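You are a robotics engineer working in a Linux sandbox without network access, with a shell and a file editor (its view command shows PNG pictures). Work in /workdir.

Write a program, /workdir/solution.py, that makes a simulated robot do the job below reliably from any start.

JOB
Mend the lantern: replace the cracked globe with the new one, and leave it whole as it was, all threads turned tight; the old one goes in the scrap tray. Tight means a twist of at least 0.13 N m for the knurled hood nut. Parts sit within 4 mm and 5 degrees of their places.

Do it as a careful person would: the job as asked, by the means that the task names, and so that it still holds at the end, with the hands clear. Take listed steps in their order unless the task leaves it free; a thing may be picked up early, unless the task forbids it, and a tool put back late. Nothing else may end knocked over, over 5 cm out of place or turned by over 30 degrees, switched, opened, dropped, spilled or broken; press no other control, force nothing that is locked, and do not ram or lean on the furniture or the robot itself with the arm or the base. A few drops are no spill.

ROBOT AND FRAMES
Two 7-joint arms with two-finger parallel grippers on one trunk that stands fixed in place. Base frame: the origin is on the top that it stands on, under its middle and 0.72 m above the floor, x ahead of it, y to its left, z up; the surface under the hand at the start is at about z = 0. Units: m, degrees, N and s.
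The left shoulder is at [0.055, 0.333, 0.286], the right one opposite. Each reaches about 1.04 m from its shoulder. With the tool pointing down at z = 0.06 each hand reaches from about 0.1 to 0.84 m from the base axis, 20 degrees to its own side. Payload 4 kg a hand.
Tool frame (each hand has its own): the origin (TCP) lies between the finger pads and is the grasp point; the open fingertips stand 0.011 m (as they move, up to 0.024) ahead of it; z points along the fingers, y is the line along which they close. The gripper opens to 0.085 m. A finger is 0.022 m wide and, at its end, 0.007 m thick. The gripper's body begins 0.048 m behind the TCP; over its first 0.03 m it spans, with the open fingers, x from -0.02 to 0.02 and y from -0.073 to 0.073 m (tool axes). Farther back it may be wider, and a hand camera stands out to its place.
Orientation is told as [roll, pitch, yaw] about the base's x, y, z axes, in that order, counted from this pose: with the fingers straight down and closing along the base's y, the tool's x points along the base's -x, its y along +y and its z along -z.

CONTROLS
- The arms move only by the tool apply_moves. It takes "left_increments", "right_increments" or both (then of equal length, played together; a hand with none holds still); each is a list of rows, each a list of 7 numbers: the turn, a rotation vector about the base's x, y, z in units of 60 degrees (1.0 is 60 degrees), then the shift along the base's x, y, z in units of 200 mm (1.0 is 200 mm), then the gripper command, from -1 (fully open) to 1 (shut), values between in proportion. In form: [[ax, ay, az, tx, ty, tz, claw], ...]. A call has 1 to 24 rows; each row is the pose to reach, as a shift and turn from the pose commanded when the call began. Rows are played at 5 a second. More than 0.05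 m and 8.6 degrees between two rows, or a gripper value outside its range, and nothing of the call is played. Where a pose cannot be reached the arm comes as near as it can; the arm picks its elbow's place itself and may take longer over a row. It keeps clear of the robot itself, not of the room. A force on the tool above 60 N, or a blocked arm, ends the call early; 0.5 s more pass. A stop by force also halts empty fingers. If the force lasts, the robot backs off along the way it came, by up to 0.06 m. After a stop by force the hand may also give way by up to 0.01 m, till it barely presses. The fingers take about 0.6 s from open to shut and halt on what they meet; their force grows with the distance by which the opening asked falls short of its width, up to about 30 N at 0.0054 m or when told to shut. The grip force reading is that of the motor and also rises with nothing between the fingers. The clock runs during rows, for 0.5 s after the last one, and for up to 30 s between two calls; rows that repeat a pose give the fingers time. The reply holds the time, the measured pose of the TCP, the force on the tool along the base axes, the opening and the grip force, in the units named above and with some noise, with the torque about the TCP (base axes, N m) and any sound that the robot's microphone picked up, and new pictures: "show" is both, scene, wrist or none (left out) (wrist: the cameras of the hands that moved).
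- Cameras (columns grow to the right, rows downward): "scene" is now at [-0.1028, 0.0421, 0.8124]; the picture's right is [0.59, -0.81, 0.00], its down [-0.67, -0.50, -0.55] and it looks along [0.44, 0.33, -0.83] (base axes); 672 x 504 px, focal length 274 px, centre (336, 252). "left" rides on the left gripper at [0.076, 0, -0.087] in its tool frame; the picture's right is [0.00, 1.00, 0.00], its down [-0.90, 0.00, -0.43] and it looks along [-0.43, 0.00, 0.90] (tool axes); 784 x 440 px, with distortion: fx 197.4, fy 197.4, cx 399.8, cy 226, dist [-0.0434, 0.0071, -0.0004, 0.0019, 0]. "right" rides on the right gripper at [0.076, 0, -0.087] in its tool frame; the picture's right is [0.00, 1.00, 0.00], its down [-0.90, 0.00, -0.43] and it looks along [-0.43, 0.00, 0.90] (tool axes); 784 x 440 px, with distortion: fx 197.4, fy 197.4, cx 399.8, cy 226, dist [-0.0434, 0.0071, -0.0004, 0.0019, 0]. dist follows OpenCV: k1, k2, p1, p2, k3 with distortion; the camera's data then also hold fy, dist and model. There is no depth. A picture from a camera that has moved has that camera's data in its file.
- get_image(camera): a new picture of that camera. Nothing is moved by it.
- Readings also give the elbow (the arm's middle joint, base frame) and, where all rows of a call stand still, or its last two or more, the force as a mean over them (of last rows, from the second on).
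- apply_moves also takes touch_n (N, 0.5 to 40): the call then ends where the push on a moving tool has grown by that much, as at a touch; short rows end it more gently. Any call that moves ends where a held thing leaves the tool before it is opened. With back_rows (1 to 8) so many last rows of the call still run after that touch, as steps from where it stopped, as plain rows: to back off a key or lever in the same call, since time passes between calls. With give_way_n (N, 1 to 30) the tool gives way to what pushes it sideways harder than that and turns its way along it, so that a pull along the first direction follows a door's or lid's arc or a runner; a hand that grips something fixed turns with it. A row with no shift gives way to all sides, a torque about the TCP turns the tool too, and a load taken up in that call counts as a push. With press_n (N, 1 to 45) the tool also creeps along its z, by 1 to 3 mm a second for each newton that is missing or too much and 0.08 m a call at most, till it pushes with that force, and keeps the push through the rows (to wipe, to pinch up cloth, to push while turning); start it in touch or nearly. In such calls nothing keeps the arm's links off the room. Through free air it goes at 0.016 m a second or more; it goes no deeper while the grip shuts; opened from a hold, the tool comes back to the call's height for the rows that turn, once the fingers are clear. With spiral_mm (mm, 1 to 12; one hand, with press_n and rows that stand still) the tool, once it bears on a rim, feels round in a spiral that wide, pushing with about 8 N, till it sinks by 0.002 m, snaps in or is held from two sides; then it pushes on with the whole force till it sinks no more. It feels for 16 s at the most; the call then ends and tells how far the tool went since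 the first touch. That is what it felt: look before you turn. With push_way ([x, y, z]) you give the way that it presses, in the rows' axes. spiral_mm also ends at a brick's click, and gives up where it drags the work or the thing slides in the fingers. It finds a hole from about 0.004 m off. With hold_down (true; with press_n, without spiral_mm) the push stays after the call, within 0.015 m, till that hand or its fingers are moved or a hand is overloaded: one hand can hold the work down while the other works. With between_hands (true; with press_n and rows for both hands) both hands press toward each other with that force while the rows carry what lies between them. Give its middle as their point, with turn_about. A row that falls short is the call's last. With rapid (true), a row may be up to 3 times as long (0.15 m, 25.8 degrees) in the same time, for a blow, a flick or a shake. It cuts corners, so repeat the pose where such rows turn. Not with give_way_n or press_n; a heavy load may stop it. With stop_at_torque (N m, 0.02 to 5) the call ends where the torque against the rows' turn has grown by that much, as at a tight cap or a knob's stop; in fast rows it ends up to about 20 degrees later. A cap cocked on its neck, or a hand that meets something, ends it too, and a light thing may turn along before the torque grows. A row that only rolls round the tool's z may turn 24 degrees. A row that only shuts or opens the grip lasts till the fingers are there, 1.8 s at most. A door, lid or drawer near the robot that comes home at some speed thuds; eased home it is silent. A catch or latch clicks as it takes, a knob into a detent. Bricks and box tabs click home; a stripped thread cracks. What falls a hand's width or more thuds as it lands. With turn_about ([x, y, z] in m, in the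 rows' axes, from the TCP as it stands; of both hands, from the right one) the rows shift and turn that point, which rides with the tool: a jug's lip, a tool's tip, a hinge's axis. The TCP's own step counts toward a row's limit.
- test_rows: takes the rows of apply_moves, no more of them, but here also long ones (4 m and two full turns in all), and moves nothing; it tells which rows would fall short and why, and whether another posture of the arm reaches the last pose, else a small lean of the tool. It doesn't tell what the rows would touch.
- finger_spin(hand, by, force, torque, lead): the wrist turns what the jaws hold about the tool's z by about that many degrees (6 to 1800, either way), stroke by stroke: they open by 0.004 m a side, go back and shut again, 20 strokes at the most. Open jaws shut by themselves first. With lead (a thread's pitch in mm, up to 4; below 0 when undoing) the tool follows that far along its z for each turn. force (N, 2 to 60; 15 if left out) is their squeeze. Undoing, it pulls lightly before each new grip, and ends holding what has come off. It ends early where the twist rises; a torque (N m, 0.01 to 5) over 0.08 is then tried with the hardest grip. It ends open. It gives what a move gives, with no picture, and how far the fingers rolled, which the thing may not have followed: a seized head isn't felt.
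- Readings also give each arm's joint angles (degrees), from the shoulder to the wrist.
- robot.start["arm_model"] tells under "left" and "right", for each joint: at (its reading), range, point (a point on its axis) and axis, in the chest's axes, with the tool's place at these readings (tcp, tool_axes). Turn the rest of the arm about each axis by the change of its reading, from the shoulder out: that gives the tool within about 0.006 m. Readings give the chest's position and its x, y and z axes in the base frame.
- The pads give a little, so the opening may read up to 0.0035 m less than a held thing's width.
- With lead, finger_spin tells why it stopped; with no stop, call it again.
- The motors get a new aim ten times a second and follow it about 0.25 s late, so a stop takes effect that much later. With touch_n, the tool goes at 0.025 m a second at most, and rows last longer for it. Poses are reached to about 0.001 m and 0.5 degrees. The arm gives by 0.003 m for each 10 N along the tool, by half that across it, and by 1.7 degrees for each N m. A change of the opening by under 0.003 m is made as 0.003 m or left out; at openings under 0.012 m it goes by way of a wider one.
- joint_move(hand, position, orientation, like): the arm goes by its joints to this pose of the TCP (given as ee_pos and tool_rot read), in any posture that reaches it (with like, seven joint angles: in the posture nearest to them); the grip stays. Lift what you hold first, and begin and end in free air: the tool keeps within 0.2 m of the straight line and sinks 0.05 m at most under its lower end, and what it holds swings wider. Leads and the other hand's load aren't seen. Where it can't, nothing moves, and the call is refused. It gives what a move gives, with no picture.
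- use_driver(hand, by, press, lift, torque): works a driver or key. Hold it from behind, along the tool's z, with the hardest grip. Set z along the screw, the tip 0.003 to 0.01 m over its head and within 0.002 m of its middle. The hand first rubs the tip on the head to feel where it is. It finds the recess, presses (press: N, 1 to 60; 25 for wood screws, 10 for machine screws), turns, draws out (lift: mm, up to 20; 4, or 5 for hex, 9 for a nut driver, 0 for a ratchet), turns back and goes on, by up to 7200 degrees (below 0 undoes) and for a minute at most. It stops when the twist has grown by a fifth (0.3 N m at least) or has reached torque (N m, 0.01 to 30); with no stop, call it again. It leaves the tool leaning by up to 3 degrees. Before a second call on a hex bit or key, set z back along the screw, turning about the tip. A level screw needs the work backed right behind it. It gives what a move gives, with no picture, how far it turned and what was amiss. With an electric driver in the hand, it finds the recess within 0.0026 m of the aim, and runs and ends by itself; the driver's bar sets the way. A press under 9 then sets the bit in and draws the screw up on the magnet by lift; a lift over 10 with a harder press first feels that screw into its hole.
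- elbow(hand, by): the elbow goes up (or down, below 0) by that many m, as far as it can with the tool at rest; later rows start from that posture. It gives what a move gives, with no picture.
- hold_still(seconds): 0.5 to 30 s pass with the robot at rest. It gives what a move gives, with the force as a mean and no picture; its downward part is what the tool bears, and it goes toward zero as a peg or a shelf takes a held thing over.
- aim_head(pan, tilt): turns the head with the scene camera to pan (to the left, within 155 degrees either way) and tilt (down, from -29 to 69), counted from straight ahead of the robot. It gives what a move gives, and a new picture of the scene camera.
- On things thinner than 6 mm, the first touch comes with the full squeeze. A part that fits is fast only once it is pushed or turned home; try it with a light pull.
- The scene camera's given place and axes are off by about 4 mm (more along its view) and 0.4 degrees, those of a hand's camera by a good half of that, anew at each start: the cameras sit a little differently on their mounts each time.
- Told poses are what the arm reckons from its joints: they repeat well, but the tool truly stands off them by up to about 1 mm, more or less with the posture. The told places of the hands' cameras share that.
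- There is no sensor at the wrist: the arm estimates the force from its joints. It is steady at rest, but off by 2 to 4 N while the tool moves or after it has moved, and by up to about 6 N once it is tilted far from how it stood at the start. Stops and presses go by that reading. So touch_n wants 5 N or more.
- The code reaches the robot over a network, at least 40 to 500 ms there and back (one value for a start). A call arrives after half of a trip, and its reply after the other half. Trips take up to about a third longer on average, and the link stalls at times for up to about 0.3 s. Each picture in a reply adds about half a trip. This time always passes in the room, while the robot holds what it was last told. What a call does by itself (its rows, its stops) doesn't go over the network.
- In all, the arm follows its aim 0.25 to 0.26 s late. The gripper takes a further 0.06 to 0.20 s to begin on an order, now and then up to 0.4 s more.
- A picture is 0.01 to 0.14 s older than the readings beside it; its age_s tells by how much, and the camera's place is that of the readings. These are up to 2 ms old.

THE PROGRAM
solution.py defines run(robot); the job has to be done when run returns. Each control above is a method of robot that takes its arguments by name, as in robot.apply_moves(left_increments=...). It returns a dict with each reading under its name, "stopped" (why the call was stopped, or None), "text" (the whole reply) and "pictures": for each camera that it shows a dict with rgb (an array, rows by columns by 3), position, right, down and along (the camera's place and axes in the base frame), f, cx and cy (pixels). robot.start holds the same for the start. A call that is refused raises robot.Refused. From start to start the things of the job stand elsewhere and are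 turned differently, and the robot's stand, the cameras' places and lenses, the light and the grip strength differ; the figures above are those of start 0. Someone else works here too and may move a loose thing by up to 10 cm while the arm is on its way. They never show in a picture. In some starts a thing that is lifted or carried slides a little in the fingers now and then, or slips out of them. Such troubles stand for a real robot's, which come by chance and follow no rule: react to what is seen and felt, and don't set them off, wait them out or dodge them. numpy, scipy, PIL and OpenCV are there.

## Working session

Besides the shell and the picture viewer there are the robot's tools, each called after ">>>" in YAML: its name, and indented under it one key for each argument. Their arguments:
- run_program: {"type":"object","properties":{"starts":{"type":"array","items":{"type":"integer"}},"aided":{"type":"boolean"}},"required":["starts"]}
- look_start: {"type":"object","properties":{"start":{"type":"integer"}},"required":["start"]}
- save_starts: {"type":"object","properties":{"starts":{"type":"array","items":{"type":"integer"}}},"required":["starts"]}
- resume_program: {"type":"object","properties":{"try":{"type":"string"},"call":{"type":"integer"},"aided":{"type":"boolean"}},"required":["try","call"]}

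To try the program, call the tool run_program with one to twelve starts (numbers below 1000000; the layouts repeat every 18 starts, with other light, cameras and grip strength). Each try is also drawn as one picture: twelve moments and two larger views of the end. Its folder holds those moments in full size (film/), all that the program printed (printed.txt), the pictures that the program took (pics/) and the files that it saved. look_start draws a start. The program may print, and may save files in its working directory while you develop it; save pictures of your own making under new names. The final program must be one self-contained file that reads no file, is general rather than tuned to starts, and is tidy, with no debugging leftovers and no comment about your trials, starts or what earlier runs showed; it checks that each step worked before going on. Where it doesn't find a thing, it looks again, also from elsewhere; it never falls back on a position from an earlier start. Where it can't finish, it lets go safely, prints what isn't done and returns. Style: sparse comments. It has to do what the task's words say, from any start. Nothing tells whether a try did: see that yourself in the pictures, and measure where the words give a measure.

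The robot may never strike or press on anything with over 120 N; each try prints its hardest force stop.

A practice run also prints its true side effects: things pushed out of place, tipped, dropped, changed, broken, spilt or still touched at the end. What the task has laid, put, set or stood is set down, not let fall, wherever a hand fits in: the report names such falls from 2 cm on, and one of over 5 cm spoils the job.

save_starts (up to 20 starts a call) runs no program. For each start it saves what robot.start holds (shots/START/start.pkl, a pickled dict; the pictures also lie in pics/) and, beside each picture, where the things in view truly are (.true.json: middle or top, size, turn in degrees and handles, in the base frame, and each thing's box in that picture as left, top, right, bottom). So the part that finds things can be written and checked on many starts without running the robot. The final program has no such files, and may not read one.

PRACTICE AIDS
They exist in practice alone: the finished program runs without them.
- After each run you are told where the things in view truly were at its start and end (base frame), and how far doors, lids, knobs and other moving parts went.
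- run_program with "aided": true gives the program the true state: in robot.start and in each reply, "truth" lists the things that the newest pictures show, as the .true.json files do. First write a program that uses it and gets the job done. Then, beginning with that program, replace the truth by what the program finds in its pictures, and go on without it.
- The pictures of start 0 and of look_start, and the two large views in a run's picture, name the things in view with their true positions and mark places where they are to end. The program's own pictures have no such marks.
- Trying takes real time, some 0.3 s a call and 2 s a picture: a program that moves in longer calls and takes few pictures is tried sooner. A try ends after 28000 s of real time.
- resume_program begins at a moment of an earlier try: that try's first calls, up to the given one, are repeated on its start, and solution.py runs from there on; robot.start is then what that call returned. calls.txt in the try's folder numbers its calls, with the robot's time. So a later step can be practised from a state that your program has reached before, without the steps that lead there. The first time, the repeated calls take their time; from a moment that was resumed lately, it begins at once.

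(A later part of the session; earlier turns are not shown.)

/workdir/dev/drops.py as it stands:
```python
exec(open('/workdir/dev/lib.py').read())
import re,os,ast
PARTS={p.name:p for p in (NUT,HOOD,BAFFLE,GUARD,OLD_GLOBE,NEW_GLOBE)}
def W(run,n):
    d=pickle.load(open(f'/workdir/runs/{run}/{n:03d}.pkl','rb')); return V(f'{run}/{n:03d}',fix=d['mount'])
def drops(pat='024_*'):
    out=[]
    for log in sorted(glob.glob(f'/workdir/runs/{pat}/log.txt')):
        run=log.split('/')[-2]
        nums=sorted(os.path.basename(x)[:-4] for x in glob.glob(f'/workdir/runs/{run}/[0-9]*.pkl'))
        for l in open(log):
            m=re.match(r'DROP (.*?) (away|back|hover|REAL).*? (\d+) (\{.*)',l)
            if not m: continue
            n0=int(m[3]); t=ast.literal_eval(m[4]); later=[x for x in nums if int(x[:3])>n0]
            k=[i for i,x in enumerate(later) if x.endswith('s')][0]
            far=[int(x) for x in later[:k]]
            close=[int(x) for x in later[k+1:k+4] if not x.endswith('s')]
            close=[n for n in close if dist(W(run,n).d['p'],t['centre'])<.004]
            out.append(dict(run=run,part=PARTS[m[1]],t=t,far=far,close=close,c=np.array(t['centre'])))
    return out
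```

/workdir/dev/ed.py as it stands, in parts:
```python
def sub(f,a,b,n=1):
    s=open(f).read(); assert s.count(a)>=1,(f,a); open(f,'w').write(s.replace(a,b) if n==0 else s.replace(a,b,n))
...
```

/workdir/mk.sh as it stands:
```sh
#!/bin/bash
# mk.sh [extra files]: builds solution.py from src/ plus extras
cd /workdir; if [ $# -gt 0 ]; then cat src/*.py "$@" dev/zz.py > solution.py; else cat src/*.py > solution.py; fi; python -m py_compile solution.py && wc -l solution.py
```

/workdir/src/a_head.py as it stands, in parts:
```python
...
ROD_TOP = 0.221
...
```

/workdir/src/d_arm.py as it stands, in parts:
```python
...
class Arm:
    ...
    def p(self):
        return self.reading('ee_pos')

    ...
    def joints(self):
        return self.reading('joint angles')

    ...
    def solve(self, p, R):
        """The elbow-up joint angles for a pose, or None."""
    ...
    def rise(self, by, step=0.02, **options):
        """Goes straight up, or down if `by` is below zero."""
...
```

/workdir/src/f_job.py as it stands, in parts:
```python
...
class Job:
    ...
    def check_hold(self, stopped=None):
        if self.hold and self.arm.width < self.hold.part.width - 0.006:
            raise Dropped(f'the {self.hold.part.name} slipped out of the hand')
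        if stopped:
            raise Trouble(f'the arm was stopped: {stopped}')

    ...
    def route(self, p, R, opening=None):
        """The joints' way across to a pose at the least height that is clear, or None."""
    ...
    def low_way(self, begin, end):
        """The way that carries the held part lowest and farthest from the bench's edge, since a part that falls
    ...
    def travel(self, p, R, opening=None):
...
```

```bash
cd /workdir && cat src/f_job.py
```

```text
LANTERN = {'tank': (0.07, 0.09), 'burner': (0.03, 0.165), 'rod': (0.005, ROD_TOP)}
NUDGES = np.array([(0, 0), (1, 0), (-1, 0), (0, 1), (0, -1), (2, 0), (-2, 0), (1.2, 1.2), (-1.2, -1.2), (1.2, -1.2), (-1.2, 1.2)])
OVER_ROD = ROD_TOP + 0.022
TOUCH = 5.5
STROKE = 240
PITCH = 0.001
NUT_GRIP = NUT.grips[0]


class Dropped(Trouble):
    """The part is no longer in the hand."""


@dataclass
class Hold:
    """A part in the hand, with its foot and axis in tool axes."""
    part: Part
    grip: Grip
    foot: np.ndarray
    axis: np.ndarray

    def spheres(self):
        part = self.part
        rims = [circle(self.foot, self.axis, part.radius, height, 16) for height in (0, part.rings[0][1])]
        return np.c_[np.vstack(rims), np.full(32, 0.004)]


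class Job:
    def __init__(self, robot):
        self.link = Link(robot)
        self.arms = [Arm(self.link, side) for side in ('left', 'right')]
        self.bench = Bench(self.arms)
        self.arm = self.tray = self.hold = None
        self.centre = self.lost_at = np.zeros(3)
        self.where = {}
        self.turns = self.allowance = 0.0

    # What stands where

    def note(self, part, foot):
        self.where[part] = foot
        self.bench.stand(part.name, foot, part.radius, part.height)

    def forget(self, part):
        self.where.pop(part, None)
        self.bench.posts.pop(part.name, None)

    def on_lantern(self, part):
        return part in self.where and float(self.where[part][2]) > 0.05

    def lantern_names(self):
        return (*LANTERN, *(part.name for part in self.where if self.on_lantern(part)))

    def note_lantern(self, centre):
        shift, self.centre = at_height(centre - self.centre, 0), at_height(centre, 0)
        for name, size in LANTERN.items():
            self.bench.stand(name, self.centre, *size)
        for part in filter(self.on_lantern, self.where):
            self.note(part, self.where[part] + shift)

    def note_tray(self, middle):
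        self.tray = middle
        self.bench.stand('tray', at_height(middle, 0), 0.1, 0.03)

    def upright(self, p, turn=0.0, lean=0.0):
        """Tool axes at p with the wrist rolled by `turn` from the middle of its range."""
        return attitude(bearing(p - self.arm.base) + 180 + turn, lean)

    # Moving about

    def check_hold(self, stopped=None):
        if self.hold and self.arm.width < self.hold.part.width - 0.006:
            raise Dropped(f'the {self.hold.part.name} slipped out of the hand')
        if stopped:
            raise Trouble(f'the arm was stopped: {stopped}')

    def held_foot(self):
        return self.arm.p + self.arm.R @ self.hold.foot

    def solids(self, opening=None):
        """Spheres, in tool axes, that cover the hand and what it holds."""
        hand = hand_spheres(opening or self.arm.width)
        return np.vstack([hand, self.hold.spheres()]) if self.hold else hand

    def is_clear(self, way, opening=None, margin=0.012):
        solids = self.solids(opening)
        return all(self.bench.gaps(arm_spheres(self.arm, joints, solids)).min() > margin for joints in way)

    def route(self, p, R, opening=None):
        """The joints' way across to a pose at the least height that is clear, or None."""
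        arm = self.arm
        for floor in (0, 0.12, 0.18, 0.24, 0.28, 0.32, 0.36, 0.41, 0.47):
            way = arm.joint_way(*((at_height(q, max(q[2], floor)), B) for q, B in (arm.pose, (p, R))))
            if way is not None and self.is_clear(way, opening) and (floor > 0.2 or not self.hold):
                return way
        return None

    def track(self, begin, end, bow):
        """Level poses that take the held part across, straight or bowed round the arm's base; it is turned
        only away from the lantern."""
        arm, foot, s = self.arm, self.hold.foot, np.linspace(0, 1, 81)
        a, b = (p + R @ foot for p, R in (begin, end))
        swing = wrap(bearing(b - arm.base) - bearing(a - arm.base))
        arc = arm.base + np.linspace(dist(a, arm.base), dist(b, arm.base), 81)[:, None] * heading(bearing(a - arm.base) + s * swing)
        feet = arc if bow else np.linspace(a, b, 81)
        feet[:, 2] = min(a[2], b[2])
        shares = np.cumsum(np.r_[0, 1e-3 + (np.linalg.norm(feet[1:, :2] - self.centre[:2], axis=1) > 0.13)])
        roll = (arm.solve(*begin)[6] - arm.solve(*end)[6]) * arm.handedness
        rest = turn_between(turned((swing + roll) * UP) @ begin[1], end[1])
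        turns = [turned(share * rest) @ turned((t * swing + share * roll) * UP) @ begin[1] for t, share in zip(s, shares / shares[-1])]
        poses = [(place - R @ foot, R) for place, R in zip(feet, turns)]
        along = row_counts(poses, 0.015, 10)
        return [poses[k] for k in np.unique(np.r_[0, np.searchsorted(along, np.arange(along[-1])), 80])]

    def low_way(self, begin, end):
        """The way that carries the held part lowest and farthest from the bench's edge, since a part that falls
        far is easily lost. Gives a measure of that risk and the joint angles."""
        arm, hold, solids, best = self.arm, self.hold, self.solids(), (np.inf, None)
        if arm.joint_way(begin, end) is None:
            return best
        for bow in (False, True):
            level = self.track(begin, end, bow)
            feet = np.array([p + R @ hold.foot for p, R in level])
            lifts = np.array([self.bench.lift_needed(np.c_[p + solids[:, :3] @ R.T, solids[:, 3]]) for p, R in level])
            over_rod = np.linalg.norm(feet[:, :2] - self.centre[:2], axis=1) < hold.part.radius + 0.025
            lifts = ndimage.grey_closing(np.where(over_rod, np.maximum(lifts, OVER_ROD - feet[0, 2]), lifts), 5)
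            poses = [begin]
            for k, (p, R) in enumerate(level):
                poses += [(p + lift * UP, R) for lift in (lifts[max(k - 1, 0):k + 1].max(), lifts[k:k + 2].max())]
            poses.append(end)
            feet = np.array([p + R @ hold.foot for p, R in poses])
            edge = np.array([self.bench.from_edge(foot) for foot in feet])
            loss = 0.08 + 25 * (0.11 - edge).clip(0) + ((feet[:, 2] - 0.04) / 0.12).clip(0, 1) * (1 + 5 * (0.22 - edge).clip(0))
            risk = np.trapezoid(loss, row_counts(poses, 0.042, 7.3))
            if risk < best[0]:
                way = [arm.solve(*pose) for pose in poses]
                if max(map(strain, way[2:-2])) < np.inf and np.abs(np.diff(way, axis=0)).max() < 90 and self.is_clear(way[1:-1], margin=0.008):
                    best = risk, np.array(way)
        return best

    def unwind(self):
        """Brings the upper arm's roll back to its middle, with the empty hand high up."""
        arm = self.arm
        if not self.hold and abs(arm.joints[2]) > 65:
            p = at_height(arm.p, max(arm.p[2], 0.36))
            if strain(arm.solve(p, arm.R)) < np.inf:
                self.check_hold(arm.line(p))
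                arm.jump(p, self.upright(p))

    def travel(self, p, R, opening=None):
        arm = self.arm
        self.unwind()
        way = self.route(p, R, opening)
        if way is None:
            raise Trouble('there is no clear way for the arm')
        climb = arm.forward(way[0])[0][2] - arm.p[2]
        if climb > 0.002:
            self.check_hold(arm.rise(climb))
        if opening and abs(opening - arm.width) > 0.002:
            arm.grip(opening)
        self.check_hold(arm.take_way(way))
        if arm.p[2] - p[2] > 0.003:
            self.check_hold(arm.line(p, R))

    def lifted_pose(self):
        """Where the hand is once the held part is off the rod, or at carrying height."""
        foot, (p, R) = self.held_foot(), self.arm.pose
        return p + max((OVER_ROD if foot[2] > 0.07 else self.carry_height(foot)) - foot[2], 0) * UP, R

    def carry_height(self, place):
        return 0.054 if dist(place, self.tray) < 0.1 else self.hold.part.carry

    def lift(self):
        arm, (p, _) = self.arm, self.lifted_pose()
        self.check_hold(arm.rise(min(0.02, p[2] - arm.p[2]), step=0.005))
        if p[2] - arm.p[2] > 0.003:
            self.check_hold(arm.rise(p[2] - arm.p[2], step=0.012))

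    def carry(self, p, R):
        """Lifts the held part and takes it to a pose."""
        _, way = self.low_way(self.lifted_pose(), (p, R))
        self.lift()
        if way is None:
            self.travel(p, R)
        else:
            self.check_hold(self.arm.take_way(way, step=0.042))

    def feel_down(self, depth, beyond):
        """Sinks until the hand meets something, `beyond` past the depth expected at most. An early touch
        counts only if it comes twice. Gives how far short of that depth it ended, or None without a touch."""
        arm, goal, last = self.arm, self.arm.p[2] - depth, np.inf
        while True:
            stopped = arm.rise(goal - beyond - arm.p[2], step=0.004 if depth > 0.03 else 0.002, touch_n=TOUCH)
            self.check_hold()
            if not stopped:
                return None
            short = arm.p[2] - goal
            if short < 0.0015 or short > last - 0.001:
                return short
            last = short
            arm.rise(0.004)

    # Finding things

    def head_views(self, pans):
        return [View(self.link.call('aim_head', pan=float(pan), tilt=62.0)['pictures']['scene']) for pan in pans]

    def views_round(self, centre, height=0.42):
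        """Pictures from above `centre` and from either side of it, one after another."""
        base = self.arm.base
        azimuth, reach = bearing(centre - base), np.clip(dist(centre, base), 0.3, 0.6)
        for swing, out, turn, lean in ((0, 0, 0, 10), (-30, 0.1, 60, 15), (0, 0.14, 0, 25), (30, 0.1, -60, 15), (0, 0, -110, 10), (0, 0, 110, 10)):
            p = base + (reach + out) * heading(azimuth + swing) + height * UP
            R = self.upright(p, turn, lean)
            if strain(self.arm.solve(p, R)) < np.inf and self.route(p, R):
                self.travel(p, R)
                yield self.arm.look()

    def take_posts(self, near):
        """The nearer arm comes over the lantern and the other one keeps out of the way."""
        self.arm, idle = sorted(self.arms, key=lambda arm: dist(arm.base, near))
        idle.jump(idle.base + [0.27, 0, 0.48], attitude(180))
        self.bench.stand('idle hand', idle.p, 0.08, 0.4)
        self.bench.stand('idle arm', idle.base, 0.07, 0.8)
        self.arm.jump(near + 0.42 * UP, self.upright(near))
        self.arm.grip(FULL_OPEN)

    def find_lantern(self):
        views = [View(picture) for picture in self.link.robot.start['pictures'].values()]
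        for pans in ((0,), (-70, 70), (-140, 140)):
            views += self.head_views(pans)
            for near in find_lantern(views):
                if min(dist(arm.base, near) for arm in self.arms) > 0.75:
                    continue
                self.take_posts(near)
                found = search_part([self.arm.look()], HOOD, near + HOOD.seat * UP, 0.14, 0.002, LOOSE)
                if found and found[0].support > 0.4:
                    return at_height(found[0].foot, 0), views
        raise Trouble('the lantern was not found')

    def calibrate(self, near):
        arm, views = self.arm, []
        for height, turn, lean in ((0.33, -90, 20), (0.27, -90, 0), (0.27, 0, 0), (0.27, 90, 0)):
            arm.swing(near + height * UP, self.upright(near, turn, lean))
            views.append(arm.look())
        mount, hood = calibrate(views, near + HOOD.seat * UP)
        if hood.support < 0.55:
            return None, views
        arm.mount = mount
        return hood.foot, views

    def survey(self):
        for _ in range(3):
            near, far_views = self.find_lantern()
            centre, views = self.calibrate(near)
            if centre is not None:
                break
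        else:
            raise Trouble('the lantern could not be measured')
        self.note_lantern(centre)
        for part in (NUT, HOOD, BAFFLE, GUARD, OLD_GLOBE):
            self.note(part, at_height(centre, part.seat))
        far_views += self.head_views([bearing(self.centre) + pan for pan in (-50, 50)])
        self.arm.rise(0.15)
        views += self.views_round(self.centre)
        tray = find_tray(views + far_views, self.centre, 0.6)
        if tray is None:
            raise Trouble('the scrap tray was not found')
        self.note_tray(tray)
        globe = find_on_bench(views[1:], NEW_GLOBE, self.centre, 0.5)
        if globe is None:
            self.hunt(NEW_GLOBE, self.centre)
        else:
            self.note(NEW_GLOBE, globe)
        self.bench.survey(views + far_views, self.centre)

    def sight(self, part, near, within, view=None):
        """Where the part stands now. Less is asked of a sighting at the very place expected."""
        for seen in search_part([view or self.arm.look()], part, near, within):
            if seen.support > (0.28 if dist(seen.foot, near) < 0.005 else 0.45):
                return at_height(seen.foot, near[2])
        return None

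    def hunt(self, part, near):
        """Looks for a part from several places, on the lantern and on the bench."""
        self.forget(part)
        others = [self.centre, *self.where.values()]
        for middle, height in ((near, 0.34), (self.centre, 0.42)):
            views = list(self.views_round(at_height(middle, 0), height))
            if views:
                foot = None if part is NEW_GLOBE and self.on_lantern(OLD_GLOBE) else find_on_lantern(views, part, self.centre)
                foot = find_on_bench(views, part, at_height(middle, 0), 0.5, 0.0015, others) if foot is None else foot
                if foot is not None:
                    return self.note(part, foot + TRAY_FLOOR * UP * (dist(foot, self.tray) < 0.06))
        raise Trouble(f'the {part.name} was not found')

    def measure_tray(self):
        for view in self.views_round(at_height(self.tray, 0), 0.3):
            middle = find_tray([view], self.tray, 0.2)
            if middle is not None:
                return self.note_tray(middle)

    def measure_rod(self):
        """Finds the bare rod's tip from two sides; the hand ends over it."""
        sights, top = [], self.centre + ROD_TOP * UP
        for turn in (90, 0, -90, -45, 45, 125):
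            self.travel(self.centre + 0.262 * UP, self.upright(self.centre, turn), 0.06)
            sight = sight_rod(self.arm.look(), top)
            sights += [sight] if sight else []
            if len(sights) > 1:
                shift, _, _, spread = np.linalg.lstsq(*map(np.array, zip(*sights)), rcond=None)
                if spread[-1] > 0.5:
                    return self.note_lantern(self.centre + np.r_[shift, 0])
        raise Trouble("the lantern's rod was not found")

    # Taking and putting

    def stances(self, part, foot):
        ignore = (part.name, 'tray') + (self.lantern_names() if foot[2] > 0.05 else ())
        return list(stances(self.arm, self.bench, part, foot, (self.hold.grip,) if self.hold else part.grips, ignore))

    def nut_stance(self):
        """The stance from which the nut is turned on to its thread."""
< truncated lines 324-336 >
....pose)[6]
        return min(self.stances(self.hold.part, foot), key=lambda stance: stance.cost_with(roll), default=None)

    def take_hold(self, part, grip, foot, axis=UP):
        R = self.arm.R
        self.hold = Hold(part, grip, (foot - self.arm.p) @ R, axis @ R)
        self.forget(part)

    def look_in_hand(self):
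        """Measures how the part sits in the fingers now; it may have slid down."""
        hold, (p, R), view = self.hold, self.arm.pose, self.arm.look()
        self.check_hold()
        slack = np.array([0.003, 0.003, 0.001, 1.0, 1.0, 0.15]) if hold.part is NUT else LOOSE
        seen = None
        for slide in np.arange(4) * min(0.008, hold.part.height / 4):
            fitted = fit_part([view], hold.part, p + R @ hold.foot - slide * UP, R @ hold.axis, slack, reaches=(8, 4, 2, 1.5))
            seen = fitted if seen is None or fitted.support > seen.support + 0.05 else seen
            if seen.support > 0.6:
                break
        if seen.support > 0.45:
            hold.foot, hold.axis = (seen.foot - p) @ R, (hold.axis if hold.part is NUT else seen.axis @ R)
        return seen

    def pick(self, part, goal):
        arm = self.arm
        for _ in range(6):
            foot = self.where[part]
            stance = self.stance_to_take(part, foot, goal)
            if stance is None:
                raise Trouble(f'the hand has no room to take the {part.name}')
            hover = 0.04 if stance.grip.lean else 0.03
            for lift, within in ((0.1, 0.14), (hover, 0.02))[self.on_lantern(part):]:
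                self.travel(stance.grip_point(foot) + lift * UP, stance.R, part.opening)
                seen = self.sight(part, foot, within)
                if seen is None or dist(seen, foot) > 0.012:
                    break
                foot = seen
            else:
                arm.settle(stance.grip_point(foot) + hover * UP, stance.R, 0.0006)
                short = self.feel_down(arm.p[2] - stance.grip_point(foot)[2], 0)
                if short is None or short < 0.0015:
                    arm.grip(0)
                    if abs(arm.width - part.width) < 0.004:
                        return self.take_hold(part, stance.grip, foot)
                    arm.grip(part.opening)
                arm.rise(hover + 0.02)
                continue
            if seen is None:
                self.hunt(part, foot)
            else:
                self.note(part, seen)
        raise Trouble(f'the {part.name} could not be picked up')

    def pose_for(self, foot, stance):
        """The tool's pose that has the held part upright, with its foot there."""
        hold, R = self.hold, stance.R
        askew = np.cross(R @ hold.axis, UP)
        if np.linalg.norm(askew) > np.radians(2.0):
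            R = turned(unit(askew) * tilt_of(R @ hold.axis)) @ R
        return foot + hold.part.bore * UP - R @ (hold.foot + hold.part.bore * hold.axis), R

    def let_go(self, foot):
        part, self.hold = self.hold.part, None
        self.arm.grip(part.opening)
        self.note(part, foot)
        self.arm.rise(0.04, step=0.01)

    def pose_over(self, foot, stance):
        return self.pose_for(at_height(foot, self.carry_height(foot)), stance)

    def set_down(self, foot):
        """Stands the held part on the bench or in the tray."""
        stance = self.stance_to_put(foot)
        if stance is None:
            return False
        self.carry(*self.pose_over(foot, stance))
        self.look_in_hand()
        self.check_hold(self.arm.line(*self.pose_over(foot, stance)))
        short = self.feel_down(self.held_foot()[2] - foot[2], 0.012)
        if short is not None and short < 0.012:
            self.let_go(foot)
            return True
        self.arm.rise(0.03)
        return False

    def parking_place(self):
        """A free place that the held part gets to with ease and at little risk, out of the globes' ways."""
        part, base, begin, options = self.hold.part, self.arm.base, self.lifted_pose(), []
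        ends = [self.tray] + ([self.where[NEW_GLOBE]] if NEW_GLOBE in self.where else [])
        lanes = np.vstack([np.linspace(self.centre, end, 12) for end in ends])
        for foot in self.bench.free_places(part, self.held_foot()):
            if 0.24 < dist(foot, base) < 0.72 and all(dist(foot, other) > 0.06 for _, other in options):
                cost, stance = np.inf, self.stance_to_put(foot)
                if stance:
                    end = self.pose_over(foot, stance)
                    cost = 2 * stance.cost + min(self.low_way(begin, end)[0], np.inf if self.route(*end) is None else 30)
                in_lane = max(0, 0.06 + part.radius - min(dist(foot, spot) for spot in lanes))
                options.append((cost + 500 * in_lane * part.height + 40 * max(0, 0.15 + part.radius - dist(foot, self.centre)), foot))
                if len(options) > 24 or (len(options) > 11 and min(cost for cost, _ in options) < 10):
                    break
        cost, foot = min(options, key=lambda option: option[0], default=(np.inf, None))
        if cost == np.inf:
            raise Trouble(f'there is no free place for the {part.name}')
        return foot

    def park(self):
        for _ in range(3):
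            foot = self.parking_place()
            if self.set_down(foot):
                return
            self.bench.stand(f'something at {foot}', foot, 0.04, 0.08)
        raise Trouble(f'the {self.hold.part.name} could not be set down')

    def line_up(self, stance, nudge):
        """Brings the held part just above where it enters its place on the lantern. Gives the way left."""
        part = self.hold.part
        aside = part.play * (nudge[0] * heading(stance.yaw) + nudge[1] * heading(stance.yaw + 90))
        above = part.entry + 0.004
        self.arm.settle(*self.pose_for(self.centre + aside + (part.seat + above) * UP, stance), within=0.4 * part.play)
        self.check_hold()
        return (self.arm.p + self.arm.R @ self.hold.foot)[2] - part.seat

    def bring_over(self, stance):
        """Takes the held part over the rod and down to where it enters its place."""
        arm, part = self.arm, self.hold.part
        if dist(self.held_foot(), self.centre) > 0.04:
            self.carry(*self.pose_for(self.centre + OVER_ROD * UP, stance))
        else:
            self.lift()
        self.look_in_hand()
        p, R = self.pose_for(self.centre + (ROD_TOP + 0.015) * UP, stance)
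        self.check_hold(arm.line(p, R))
        drop = ROD_TOP + 0.015 - (part.seat + part.entry + 0.01)
        if drop > 0.003 and arm.line(p - drop * UP, R, step=0.005, touch_n=8):
            self.check_hold()

    def seat(self):
        """Lowers the held part into its place on the lantern."""
        part = self.hold.part
        stance = self.stance_to_put(at_height(self.centre, part.seat))
        if stance is None:
            return False
        self.bring_over(stance)
        for nudge in NUDGES:
            short = self.feel_down(self.line_up(stance, nudge), 0.006)
            if short is not None and short < 0.0025:
                self.let_go(at_height(self.centre, part.seat))
                return True
            self.arm.line(self.pose_for(self.centre + (part.seat + part.entry + 0.004) * UP, stance)[0], step=0.008)
            self.look_in_hand()
            if short is None:
                break
        return False

    def sits_well(self, part):
        seat = at_height(self.centre, part.seat)
        top = replace(part, rings=(part.rings[0][:2] + (0,), part.rings[1])) if part is BAFFLE else replace(part, rings=part.rings[:2])
        seen = fit_part([self.arm.look()], top, seat)
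        return seen.support > 0.3 and dist(seen.foot, seat) < 0.004

    # The nut

    def over_nut(self, lift, turn):
        """Centres the open fingers on the nut, which stands `lift` above its seat."""
        arm, p = self.arm, self.centre + (NUT.seat + NUT_GRIP.height + lift) * UP
        R = self.upright(p, turn)
        if dist(arm.p, p) < 0.005 and arm.p[2] < 0.26:
            arm.grip(NUT.opening)
            arm.rise(0.025)
            arm.swing(p + 0.025 * UP, R)
        else:
            self.travel(p + 0.025 * UP, R, NUT.opening)
        hood = self.sight(HOOD, self.centre + HOOD.seat * UP, 0.02)
        if hood is None:
            raise Trouble('the hood is not where it was')
        off = hood - at_height(self.centre, hood[2])
        self.note_lantern(self.centre + off * max(0, 1 - 0.0008 / max(np.linalg.norm(off), 1e-6)))
        arm.settle(at_height(self.centre, p[2] + 0.012), R)
        arm.rise(p[2] - arm.p[2], step=0.004)

    def pinch_nut(self):
        self.arm.grip(0)
        if abs(self.arm.width - NUT.width) > 0.004:
            raise Dropped('the hood nut is not between the fingers')

    def nut_comes_away(self):
        """Pulls lightly; the hand rises only if the nut is off its thread."""
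        arm, height = self.arm, self.arm.p[2]
        arm.rise(0.003, step=0.001)
        if arm.p[2] - height > 0.0013:
            return True
        arm.rise(-0.003, step=0.001)
        return False

    def unscrew(self):
        arm, turns = self.arm, 0.0
        self.over_nut(self.where[NUT][2] - NUT.seat + 0.0005, -STROKE / 2)
        while turns < 12:
            self.pinch_nut()
            self.check_hold(arm.roll(STROKE, lift=PITCH * STROKE / 360))
            turns += STROKE / 360
            if self.nut_comes_away():
                self.turns = max(self.turns, turns)
                return self.take_hold(NUT, NUT_GRIP, arm.p - NUT_GRIP.height * UP)
            arm.grip(0.035)
            self.check_hold(arm.roll(-STROKE))
        raise Trouble('the hood nut did not come off')

    def start_thread(self):
        """Sets the held nut on the rod and turns it on until a light pull shows that it holds."""
        arm, stance = self.arm, self.nut_stance()
        self.bring_over(stance)
        for nudge in NUDGES:
            short = self.feel_down(self.line_up(stance, nudge) - 0.006, 0.005)
            if short is None:
                return False
            if short < 0.0013 + self.allowance:
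                self.check_hold(arm.roll(-264, press_n=5))
                arm.rise(0.0015)
                if not self.nut_comes_away():
                    self.hold = None
                    self.note(NUT, self.centre + NUT.seat * UP)
                    return True
                arm.rise(0.006)
                arm.roll(264)
            else:
                arm.rise(0.004)
            self.look_in_hand()
        self.allowance += 0.002
        return False

    def tighten(self):
        """Runs the nut down; it is tight when the twist rises and a second try moves it no further."""
        arm, turns = self.arm, 264 / 360
        self.over_nut(0.0058, STROKE / 2)
        while turns + STROKE / 360 < min(self.turns, 7) - 1.5:
            self.pinch_nut()
            stopped = arm.roll(-STROKE, lift=-PITCH * STROKE / 360, stop_at_torque=0.3)
            arm.grip(0.035)
            if stopped:
                break
            arm.roll(STROKE)
            turns += STROKE / 360
        was_tight = False
        self.over_nut(max(0.006 - turns * PITCH, 0) + 0.0005, 75)
        for _ in range(20):
            rolled, why = arm.spin(150, torque=0.2)
            turns += rolled / 360
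            tight = 'rose to the torque' in why
            if tight and was_tight and rolled < 30:
                return turns > 4
            was_tight = tight
            arm.roll(wrap(bearing(self.upright(self.centre)[:, 1]) - bearing(arm.R[:, 1])) + 75)
        return False

    # The steps

    def take_up(self, part, goal=None):
        if part is NUT and dist(self.where[NUT], self.centre) < 0.004:
            self.unscrew()
        else:
            self.pick(part, goal)

    def put_aside(self, part):
        self.take_up(part)
        self.park()
        return True

    def scrap(self, part):
        self.measure_tray()
        self.take_up(part, self.tray)
        if not self.set_down(self.tray):
            return False
        self.measure_tray()
        foot = self.sight(part, self.where[part], 0.03)
        return dist(self.where[part] if foot is None else foot, self.tray) < 0.03

    def put_on(self, part):
        if part is not NUT and not self.on_lantern(part):
            self.measure_rod()
        self.take_up(part, at_height(self.centre, part.seat))
        if part is NUT:
            return self.start_thread() and self.tighten()
        return self.seat() and self.sits_well(part)

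    def empty_hand(self):
        if self.hold:
            self.check_hold()
            self.park()

    def back_away(self, part):
        """Notes the loss of a part that slipped out and lifts the hand clear of it."""
        self.lost_at, self.hold = self.held_foot() if self.hold else self.centre, None
        self.forget(part)
        self.arm.rise(max(0.02, 0.3 - self.arm.p[2]), step=0.015)
        self.arm.grip(0.06)

    def step(self, action, part):
        """Tries a step until it has worked; a part that slips out is found and taken up again."""
        setbacks = []
        while len(setbacks) < 10 and sum(not isinstance(setback, Dropped) for setback in setbacks) < 4:
            try:
                self.empty_hand()
                if part not in self.where:
                    self.hunt(part, self.lost_at)
                if action(part):
                    return
                setbacks.append(Trouble(f'the {part.name} did not go into its place'))
            except Dropped as setback:
                setbacks.append(setback)
                self.back_away(part)
            except Trouble as setback:
                setbacks.append(setback)
        raise setbacks[-1]

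    def withdraw(self):
        """Sets down what is still held and takes the hand clear."""
        arm = self.arm
        try:
            self.empty_hand()
        except Trouble:
            if self.hold and arm.width > self.hold.part.width - 0.006:
                arm.rise(-self.held_foot()[2] - 0.01, step=0.004, touch_n=TOUCH)
                arm.grip(self.hold.part.opening)
        arm.rise(max(0.02, 0.36 - arm.p[2]))


def run(robot):
    job = Job(robot)
    steps = [(job.put_aside, part, f'take off the {part.name}') for part in (NUT, HOOD, BAFFLE, GUARD)]
    steps += [(job.scrap, OLD_GLOBE, 'put the cracked globe in the scrap tray')]
    steps += [(job.put_on, part, f'put on the {part.name}') for part in (NEW_GLOBE, GUARD, BAFFLE, HOOD)]
    steps += [(job.put_on, NUT, 'screw the hood nut tight')]
    try:
        job.survey()
        while steps:
            job.step(*steps[0][:2])
            steps.pop(0)
        print('The lantern is mended.')
    except Trouble as trouble:
        print(f'Stopped, because {trouble}. Not done: {", ".join(words for _, _, words in steps)}.')
    if job.arm:
        with suppress(Trouble):
            job.withdraw()
```

```bash
cd /workdir && sed -n 318,342p src/f_job.py && cat dev/dbg.py dev/zz.py dev/sim.py dev/ed.py
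```

```text
    def stances(self, part, foot):
        ignore = (part.name, 'tray') + (self.lantern_names() if foot[2] > 0.05 else ())
        return list(stances(self.arm, self.bench, part, foot, (self.hold.grip,) if self.hold else part.grips, ignore))

    def nut_stance(self):
        """The stance from which the nut is turned on to its thread."""
        return Stance(NUT_GRIP, bearing(self.centre - self.arm.base) + 180 + 130, roll=130 * self.arm.handedness)

    def stance_to_take(self, part, foot, goal):
        """The best way to take a part, with an eye on where it is to go."""
        later = [] if goal is None else [self.nut_stance()] if part is NUT else self.stances(part, goal)

        def cost(stance):
            return stance.cost + min((other.cost_with(stance.roll) for other in later if other.grip == stance.grip), default=9)

        return min(self.stances(part, foot), key=cost, default=None)

    def stance_to_put(self, foot):
        roll = self.arm.solve(*self.arm.pose)[6]
        return min(self.stances(self.hold.part, foot), key=lambda stance: stance.cost_with(roll), default=None)

    def take_hold(self, part, grip, foot, axis=UP):
        R = self.arm.R
        self.hold = Hold(part, grip, (foot - self.arm.p) @ R, axis @ R)
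        self.forget(part)
import pickle, time
T0 = time.time()
np.set_printoptions(precision=2, suppress=True, linewidth=200)
_call = Link.call
MOUNT = [np.zeros(6)]
LOG = open('log.txt', 'w', buffering=1)
VERBOSE = [False]
TRUTH, SEEN = {}, {}
def _logged(self, control, **a):
    r = _call(self, control, **a)
    self.n = getattr(self, 'n', 0) + 1
    if control == 'get_image':
        cam = a['camera']; rd = self.readings
        d = dict(pic=r['pictures'][cam], truth=r.get('truth'))
        if cam != 'scene':
            d.update(p=np.array(rd[cam + '_ee_pos']), w=rd[cam + '_grip_width'], R=Rotation.from_euler('xyz', rd[cam + '_tool_rot'], degrees=True).as_matrix() @ FINGERS_DOWN)
        d['mount'] = MOUNT[0]
        pickle.dump(d, open(f'{self.n:03d}.pkl', 'wb'))
    if control == 'aim_head':
        pickle.dump(dict(pic=r['pictures']['scene'], truth=r.get('truth')), open(f'{self.n:03d}s.pkl', 'wb'))
    for t in r.get('truth') or []:
        if 'centre' not in t or 'tilt' not in t: continue
        now = (t['centre'], t['yaw'], t['tilt']); TRUTH[t['name']] = t
        old = SEEN.setdefault(t['name'], now)
        if np.abs(np.subtract(old[0], now[0])).max() > 0.0015 or abs(old[2] - now[2]) > 1:
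            print(f"   #{self.n} T {t['name']} {t['centre']} yaw {t['yaw']} tilt {t['tilt']}", file=LOG); SEEN[t['name']] = now
    if control not in ('test_rows', 'get_image', 'aim_head'):
        ex = [l[:200].replace('the force on the tool changed by as much as was asked', 'TOUCH').split('; the commanded')[0] for l in r['text'].split('\n') if not l.startswith(('left_', 'right_', 'time', 'chest', 'head', 'truth', 'left joints', 'right joints', 'hardest', 'stops so'))]
        side = a.get('hand') or ('right' if 'right_increments' in a else 'left')
        if True:
            g = lambda k: np.array(r[f'{side}_{k}'])
            print(f"#{self.n} [{r['time']:.0f}] {control[:5]} {side[0]} p={(g('ee_pos')*1000).round(1).tolist()} r={r[side+'_tool_rot']} F={r[side+'_force']} Tz={g('torque')[2]} w={g('grip_width')*1000:.1f} q={g('joint angles').round().astype(int).tolist()}".replace(', ', ','), *ex, file=LOG)
        if control != 'elbow' and 'rose to the torque' not in r['text'] and (VERBOSE[0] or any(w in r['text'] for w in ('heard', 'reach', 'left the', 'blocked')) or (r['stopped'] and 'as much as was asked' not in r['stopped'])): print(f"#{self.n} [{r['time']:.0f}]", *ex)
    return r
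Link.call = _logged
def tr(link, *names):
    for t in link.readings.get('truth') or []:
        if t['name'] in names: print('    T', t['name'], t['centre'], t['yaw'], t['tilt'], t['foot_top_z'])

def _fmt(x):
    if isinstance(x, Part): return x.name
    if isinstance(x, Sighting): return f'<{(x.foot*1000).round(1).tolist()} t{tilt_of(x.axis):.1f} s{x.support:.2f}>'
    if isinstance(x, np.ndarray): return str((x * 1000).round(1).tolist()) if x.size == 3 else '..'
    if isinstance(x, Stance): return f'St({x.yaw:.0f},{x.grip.lean},{np.sign(x.grip.offset[1]):.0f})'
    if isinstance(x, float): return f'{x:.4f}'
    if isinstance(x, (tuple, list)): return '(' + ','.join(map(_fmt, x[:3])) + ')'
    return str(x)[:30]
def _wrap(name, loud):
    f = getattr(Job, name)
    def g(self, *a, **k):
        r = f(self, *a, **k)
        extra = ''
        if name == 'look_in_hand': extra = f' foot {_fmt(self.hold.foot)} ax {np.degrees(self.hold.axis).round(1).tolist()}'
        if name in ('measure_rod', 'over_nut', 'survey'): extra = ' C ' + _fmt(self.centre)
        if name == 'calibrate': MOUNT[0] = self.arm.mount; extra = f' mount {(self.arm.mount * [1e3, 1e3, 1e3, 1, 1, 1]).round(2).tolist()}'
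        if name in ('hunt',): extra = ' at ' + _fmt(self.where[a[0]]); loud_ = True
        if name == 'measure_tray': extra = ' ' + _fmt(self.tray)
        if name == 'survey':
            extra += f' tray {_fmt(self.tray)} globe {_fmt(self.where[NEW_GLOBE])}'
            pickle.dump((self.bench.ground, self.bench.room, self.bench.clutter.data), open('map.pk', 'wb'))
        line = f"#{self.link.n} [{self.link.readings['time']:.0f}] {name}({','.join(map(_fmt, a))}) -> {_fmt(r)}{extra}".replace(', ', ',')
        print(line, file=LOG)
        if loud or name == 'hunt' or (name in ('put_on', 'scrap') and not r): print(line)
        return r
    setattr(Job, name, g)
if 'Job' in globals():
    for _n in 'calibrate sight measure_rod stance_to_take look_in_hand feel_down over_nut set_down sits_well line_up pick seat start_thread hunt unscrew nut_comes_away'.split(): _wrap(_n, False)
    for _n in 'survey put_aside scrap put_on back_away measure_tray parking_place'.split(): _wrap(_n, False)
    _wrap('tighten', True)

def _ti(self, *a):
    Exception.__init__(self, *a); print('TROUBLE', *a, file=LOG); print('TROUBLE', *a)
Trouble.__init__ = _ti


_run = run
def run(robot):
    import traceback
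    try:
        _run(robot)
    except Exception as e:
        traceback.print_exc(file=LOG)
        print('CRASH', repr(e), [(f.name, f.lineno) for f in traceback.extract_tb(e.__traceback__) if f.name not in ('g', 'run')][-5:])
# offline dry run of the planning with a kinematic stand-in for the robot
exec(open('/workdir/dev/drops.py').read())
import time
class Fake:
    class Refused(Exception): pass
def setup(run):
    s=int(run.split('start')[1])%18; T=truth(s); rb=Fake(); rb.start=start(s); job=Job(rb)
    C=at_height(T['lantern hood']['centre'],0); job.arm,idle=sorted(job.arms,key=lambda a:dist(a.base,C)); arm=job.arm
    job.bench.stand('idle hand',idle.base+[.27,0,.48],.08,.4); job.bench.stand('idle arm',idle.base,.07,.8)
    job.note_lantern(C)
    for p in (NUT,HOOD,BAFFLE,GUARD,OLD_GLOBE): job.note(p,at_height(C,p.seat))
    job.note(NEW_GLOBE,at_height(T['globe']['centre'],0)); job.note_tray(np.array(T['scrap']['top']))
    b=job.bench; b.ground,b.room,vox=pickle.load(open(f'/workdir/runs/{run}/map.pk','rb'))[:3]; b.clutter=cKDTree(vox)
    hull=np.zeros(b.room.shape,np.uint8); cv2.fillConvexPoly(hull,cv2.convexHull(np.argwhere(b.room>0)[:,::-1].astype(np.int32)),1); b.inland=ndimage.distance_transform_edt(hull)*.01
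    rd=job.link.readings
    def put(p,R,w=None):
        rd[arm.side+'_ee_pos']=p; rd[arm.side+'_tool_rot']=Rotation.from_matrix(R@FINGERS_DOWN).as_euler('xyz',degrees=True)
        if w: rd[arm.side+'_grip_width']=w
    return job,put,s
def dry(run):
    job,put,s=setup(run); arm=job.arm; C=job.centre; b=job.bench; out=[]; marks=[]
    def grab(part,goal=None):
        foot=job.where[part]; st=job.stance_to_take(part,foot,goal)
        if part is NUT and foot[2]>.1: st=Stance(NUT_GRIP,bearing(C-arm.base)+180+120)
        put(st.grip_point(foot),st.R,part.width); job.take_hold(part,st.grip,foot)
    def rec(part,end,t0,col):
        t1=time.time(); risk,way=job.low_way(job.lifted_pose(),end)
        F=np.array([(lambda p,R,*_:p+R@job.hold.foot)(*arm.forward(q)) for q in way]) if way is not None else np.zeros((0,3))
        n=row_counts([arm.forward(q)[:2] for q in way],.042,7.3)[-1] if way is not None else 0
        out.append(f"{part.name[:5]}:{risk:.1f}/n{n:.0f}/{t1-t0:.0f}s"); marks.append((F,foot,part)); job.hold=None
    for part in (NUT,HOOD,BAFFLE,GUARD,OLD_GLOBE):
        t0=time.time(); grab(part,job.tray if part is OLD_GLOBE else None); foot=job.tray if part is OLD_GLOBE else job.parking_place()
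        rec(part,job.pose_over(foot,job.stance_to_put(foot)),t0,0); job.note(part,foot)
    for part in (NEW_GLOBE,GUARD,BAFFLE,HOOD,NUT):
        t0=time.time(); foot=job.where[part]; grab(part,at_height(C,part.seat))
        st=job.nut_stance() if part is NUT else job.stance_to_put(at_height(C,part.seat))
        rec(part,job.pose_for(C+OVER_ROD*UP,st),t0,1); job.note(part,at_height(C,part.seat))
    print(s,*out)
    im=np.zeros(b.room.shape+(3,)); im[...,2]=np.where(b.room>0,140,0); im=cv2.resize(im,None,fx=3.5,fy=3.5,interpolation=cv2.INTER_NEAREST)
    px=lambda p: tuple((((np.array(p[:2])-b.ground[0,0,:2])/.01+.5)*3.5).astype(int))
    for p,r in (((0,0),.05),((.06,.33),.05),((.06,-.33),.05),(C,.064)): cv2.circle(im,px(p),int(r*350),(255,255,255),1)
    for k,(l,f,part) in enumerate(marks):
        cv2.circle(im,px(f),int(part.radius*350),(255,255,0),1)
        for a,b_ in zip(l,l[1:]): cv2.line(im,px(a),px(b_),(0,255,0) if a[2]<.06 else (255,255,0) if a[2]<.12 else (255,60,60),1)
    return im[::-1][60:-60,60:-60]
runs={}
for f in sorted(glob.glob('/workdir/runs/02[134]*/map.pk')):
    r=f.split('/')[-2]; runs[int(r.split('start')[1])%18]=r
if sys.argv[0].endswith('sim.py'):
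    want=[int(a) for a in sys.argv[1:]] or sorted(runs)
    save([dry(runs[s]) for s in want],4)
def sub(f,a,b,n=1):
    s=open(f).read(); assert s.count(a)>=1,(f,a); open(f,'w').write(s.replace(a,b) if n==0 else s.replace(a,b,n))
def between(f,a,b,new):
    s=open(f).read(); i=s.index(a); k=s.index(b,i) if b else len(s); open(f,'w').write(s[:i]+new+s[k:])
c='src/c_fit.py'; e='src/e_bench.py'; j='src/f_job.py'; h='src/a_head.py'; d='src/d_arm.py'; b='src/b_view.py'
```

```bash
cd /workdir && python - <<'E'
exec(open('/workdir/dev/ed.py').read())
sub(j,"roll=130 * self.arm.handedness)","roll=-130 * self.arm.handedness)")
sub(j,"        roll = self.arm.solve(*self.arm.pose)[6]\n","        roll = self.arm.joints[6]\n")
E
grep -n "roll = self.arm" src/f_job.py; time python dev/sim.py 5 0 4 8
```

```text
336:        roll = self.arm.joints[6]
5 hood :20.2/n40/3s hood:42.3/n28/6s heat :11.9/n24/4s globe:12.0/n9/11s crack:8.1/n12/1s new g:11.4/n14/1s globe:11.9/n9/1s heat :11.0/n25/0s hood:65.1/n42/0s hood :9.7/n10/0s
0 hood :7.9/n10/2s hood:9.7/n26/8s heat :8.7/n26/4s globe:8.6/n17/7s crack:7.8/n12/1s new g:16.3/n29/1s globe:8.9/n18/1s heat :8.2/n23/0s hood:9.3/n23/0s hood :7.6/n10/0s
4 hood :10.8/n31/9s hood:11.6/n27/4s heat :11.7/n17/9s globe:12.9/n19/15s crack:8.8/n16/1s new g:inf/n0/1s globe:inf/n0/1s heat :8.3/n20/0s hood:18.3/n26/0s hood :11.7/n32/0s
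8 hood :8.7/n15/2s hood:8.5/n17/2s heat :7.5/n11/2s globe:9.0/n17/5s crack:7.8/n12/1s new g:8.9/n10/1s globe:13.1/n18/1s heat :13.7/n23/0s hood:18.8/n33/0s hood :9.0/n17/0s
real	1m52.425s
user	1m51.812s
sys	0m0.134s
```

```bash
cd /workdir && python - <<'E'
exec(open('/workdir/dev/ed.py').read())
sub(j,"        roll = self.arm.joints[6]\n","        posture = self.arm.solve(*self.arm.pose)\n        roll = (self.arm.joints if posture is None else posture)[6]\n")
E
time python dev/sim.py 5 0 4 8
```

```text
5 hood :9.7/n10/2s hood:50.5/n26/6s heat :8.2/n9/4s globe:12.0/n9/11s crack:8.1/n12/1s new g:11.4/n14/1s globe:11.9/n9/1s heat :8.5/n9/0s hood:50.6/n26/0s hood :9.7/n10/0s
0 hood :7.9/n10/2s hood:7.8/n14/3s heat :8.3/n17/3s globe:8.4/n18/7s crack:7.8/n12/1s new g:9.9/n15/1s globe:9.3/n18/1s heat :11.4/n20/0s hood:7.8/n14/0s hood :7.6/n10/0s
4 hood :9.9/n14/7s hood:9.0/n17/3s heat :9.4/n9/8s globe:10.2/n11/12s crack:8.8/n16/1s new g:7.8/n11/1s globe:10.6/n11/1s heat :9.3/n9/0s hood:12.4/n17/0s hood :8.5/n15/0s
8 hood :8.7/n15/1s hood:8.5/n17/2s heat :7.5/n11/1s globe:9.0/n17/5s crack:7.8/n12/1s new g:8.9/n10/1s globe:12.6/n17/1s heat :7.4/n10/0s hood:11.4/n17/0s hood :9.0/n17/0s
real	1m34.631s
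user	1m34.418s
sys	0m0.125s
```

View /tmp/a.png

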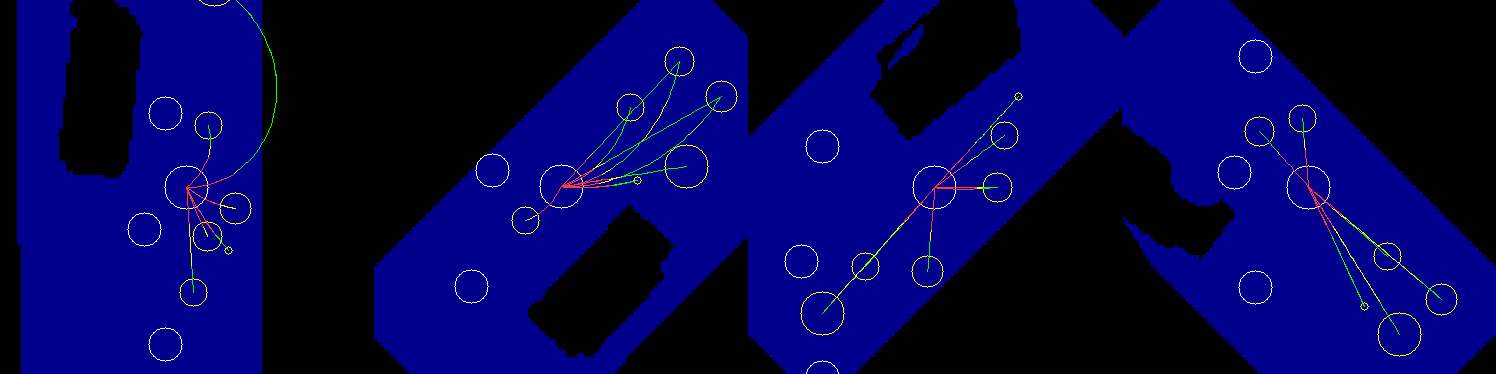

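```bash
cd /workdir && python - <<'E'
exec(open('/workdir/dev/ed.py').read())
sub(j,"""                    cost = 2 * stance.cost + min(self.low_way(begin, end)[0], np.inf if self.route(*end) is None else 30)
""","""                    risk, way = self.low_way(begin, end)
                    cost = 2 * stance.cost + (60 if way is None and self.route(*end) is not None else risk)
""")
sub(j,"""        self.check_hold(arm.rise(min(0.02, p[2] - arm.p[2]), step=0.005))
        if p[2] - arm.p[2] > 0.003:
            self.check_hold(arm.rise(p[2] - arm.p[2], step=0.012))
""","""        for most, step in ((0.02, 0.005), (ROD_TOP, 0.012)):
            if p[2] - arm.p[2] > 0.003:
                self.check_hold(arm.rise(min(most, p[2] - arm.p[2]), step=step))
""")
sub(j,"self.route(p, R):\n                self.travel(p, R)\n                yield","self.route(p, R) is not None:\n                self.travel(p, R)\n                yield")
E
time python dev/sim.py 5 ; ./mk.sh dev/dbg.py
```

```text
5 hood :9.7/n10/2s hood:35.2/n20/5s heat :8.2/n9/4s globe:12.0/n9/10s crack:8.1/n12/1s new g:11.4/n14/1s globe:11.9/n9/1s heat :8.5/n9/0s hood:inf/n0/0s hood :9.7/n10/0s
1497 solution.py
real	0m24.538s
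user	0m24.623s
sys	0m0.068s
```

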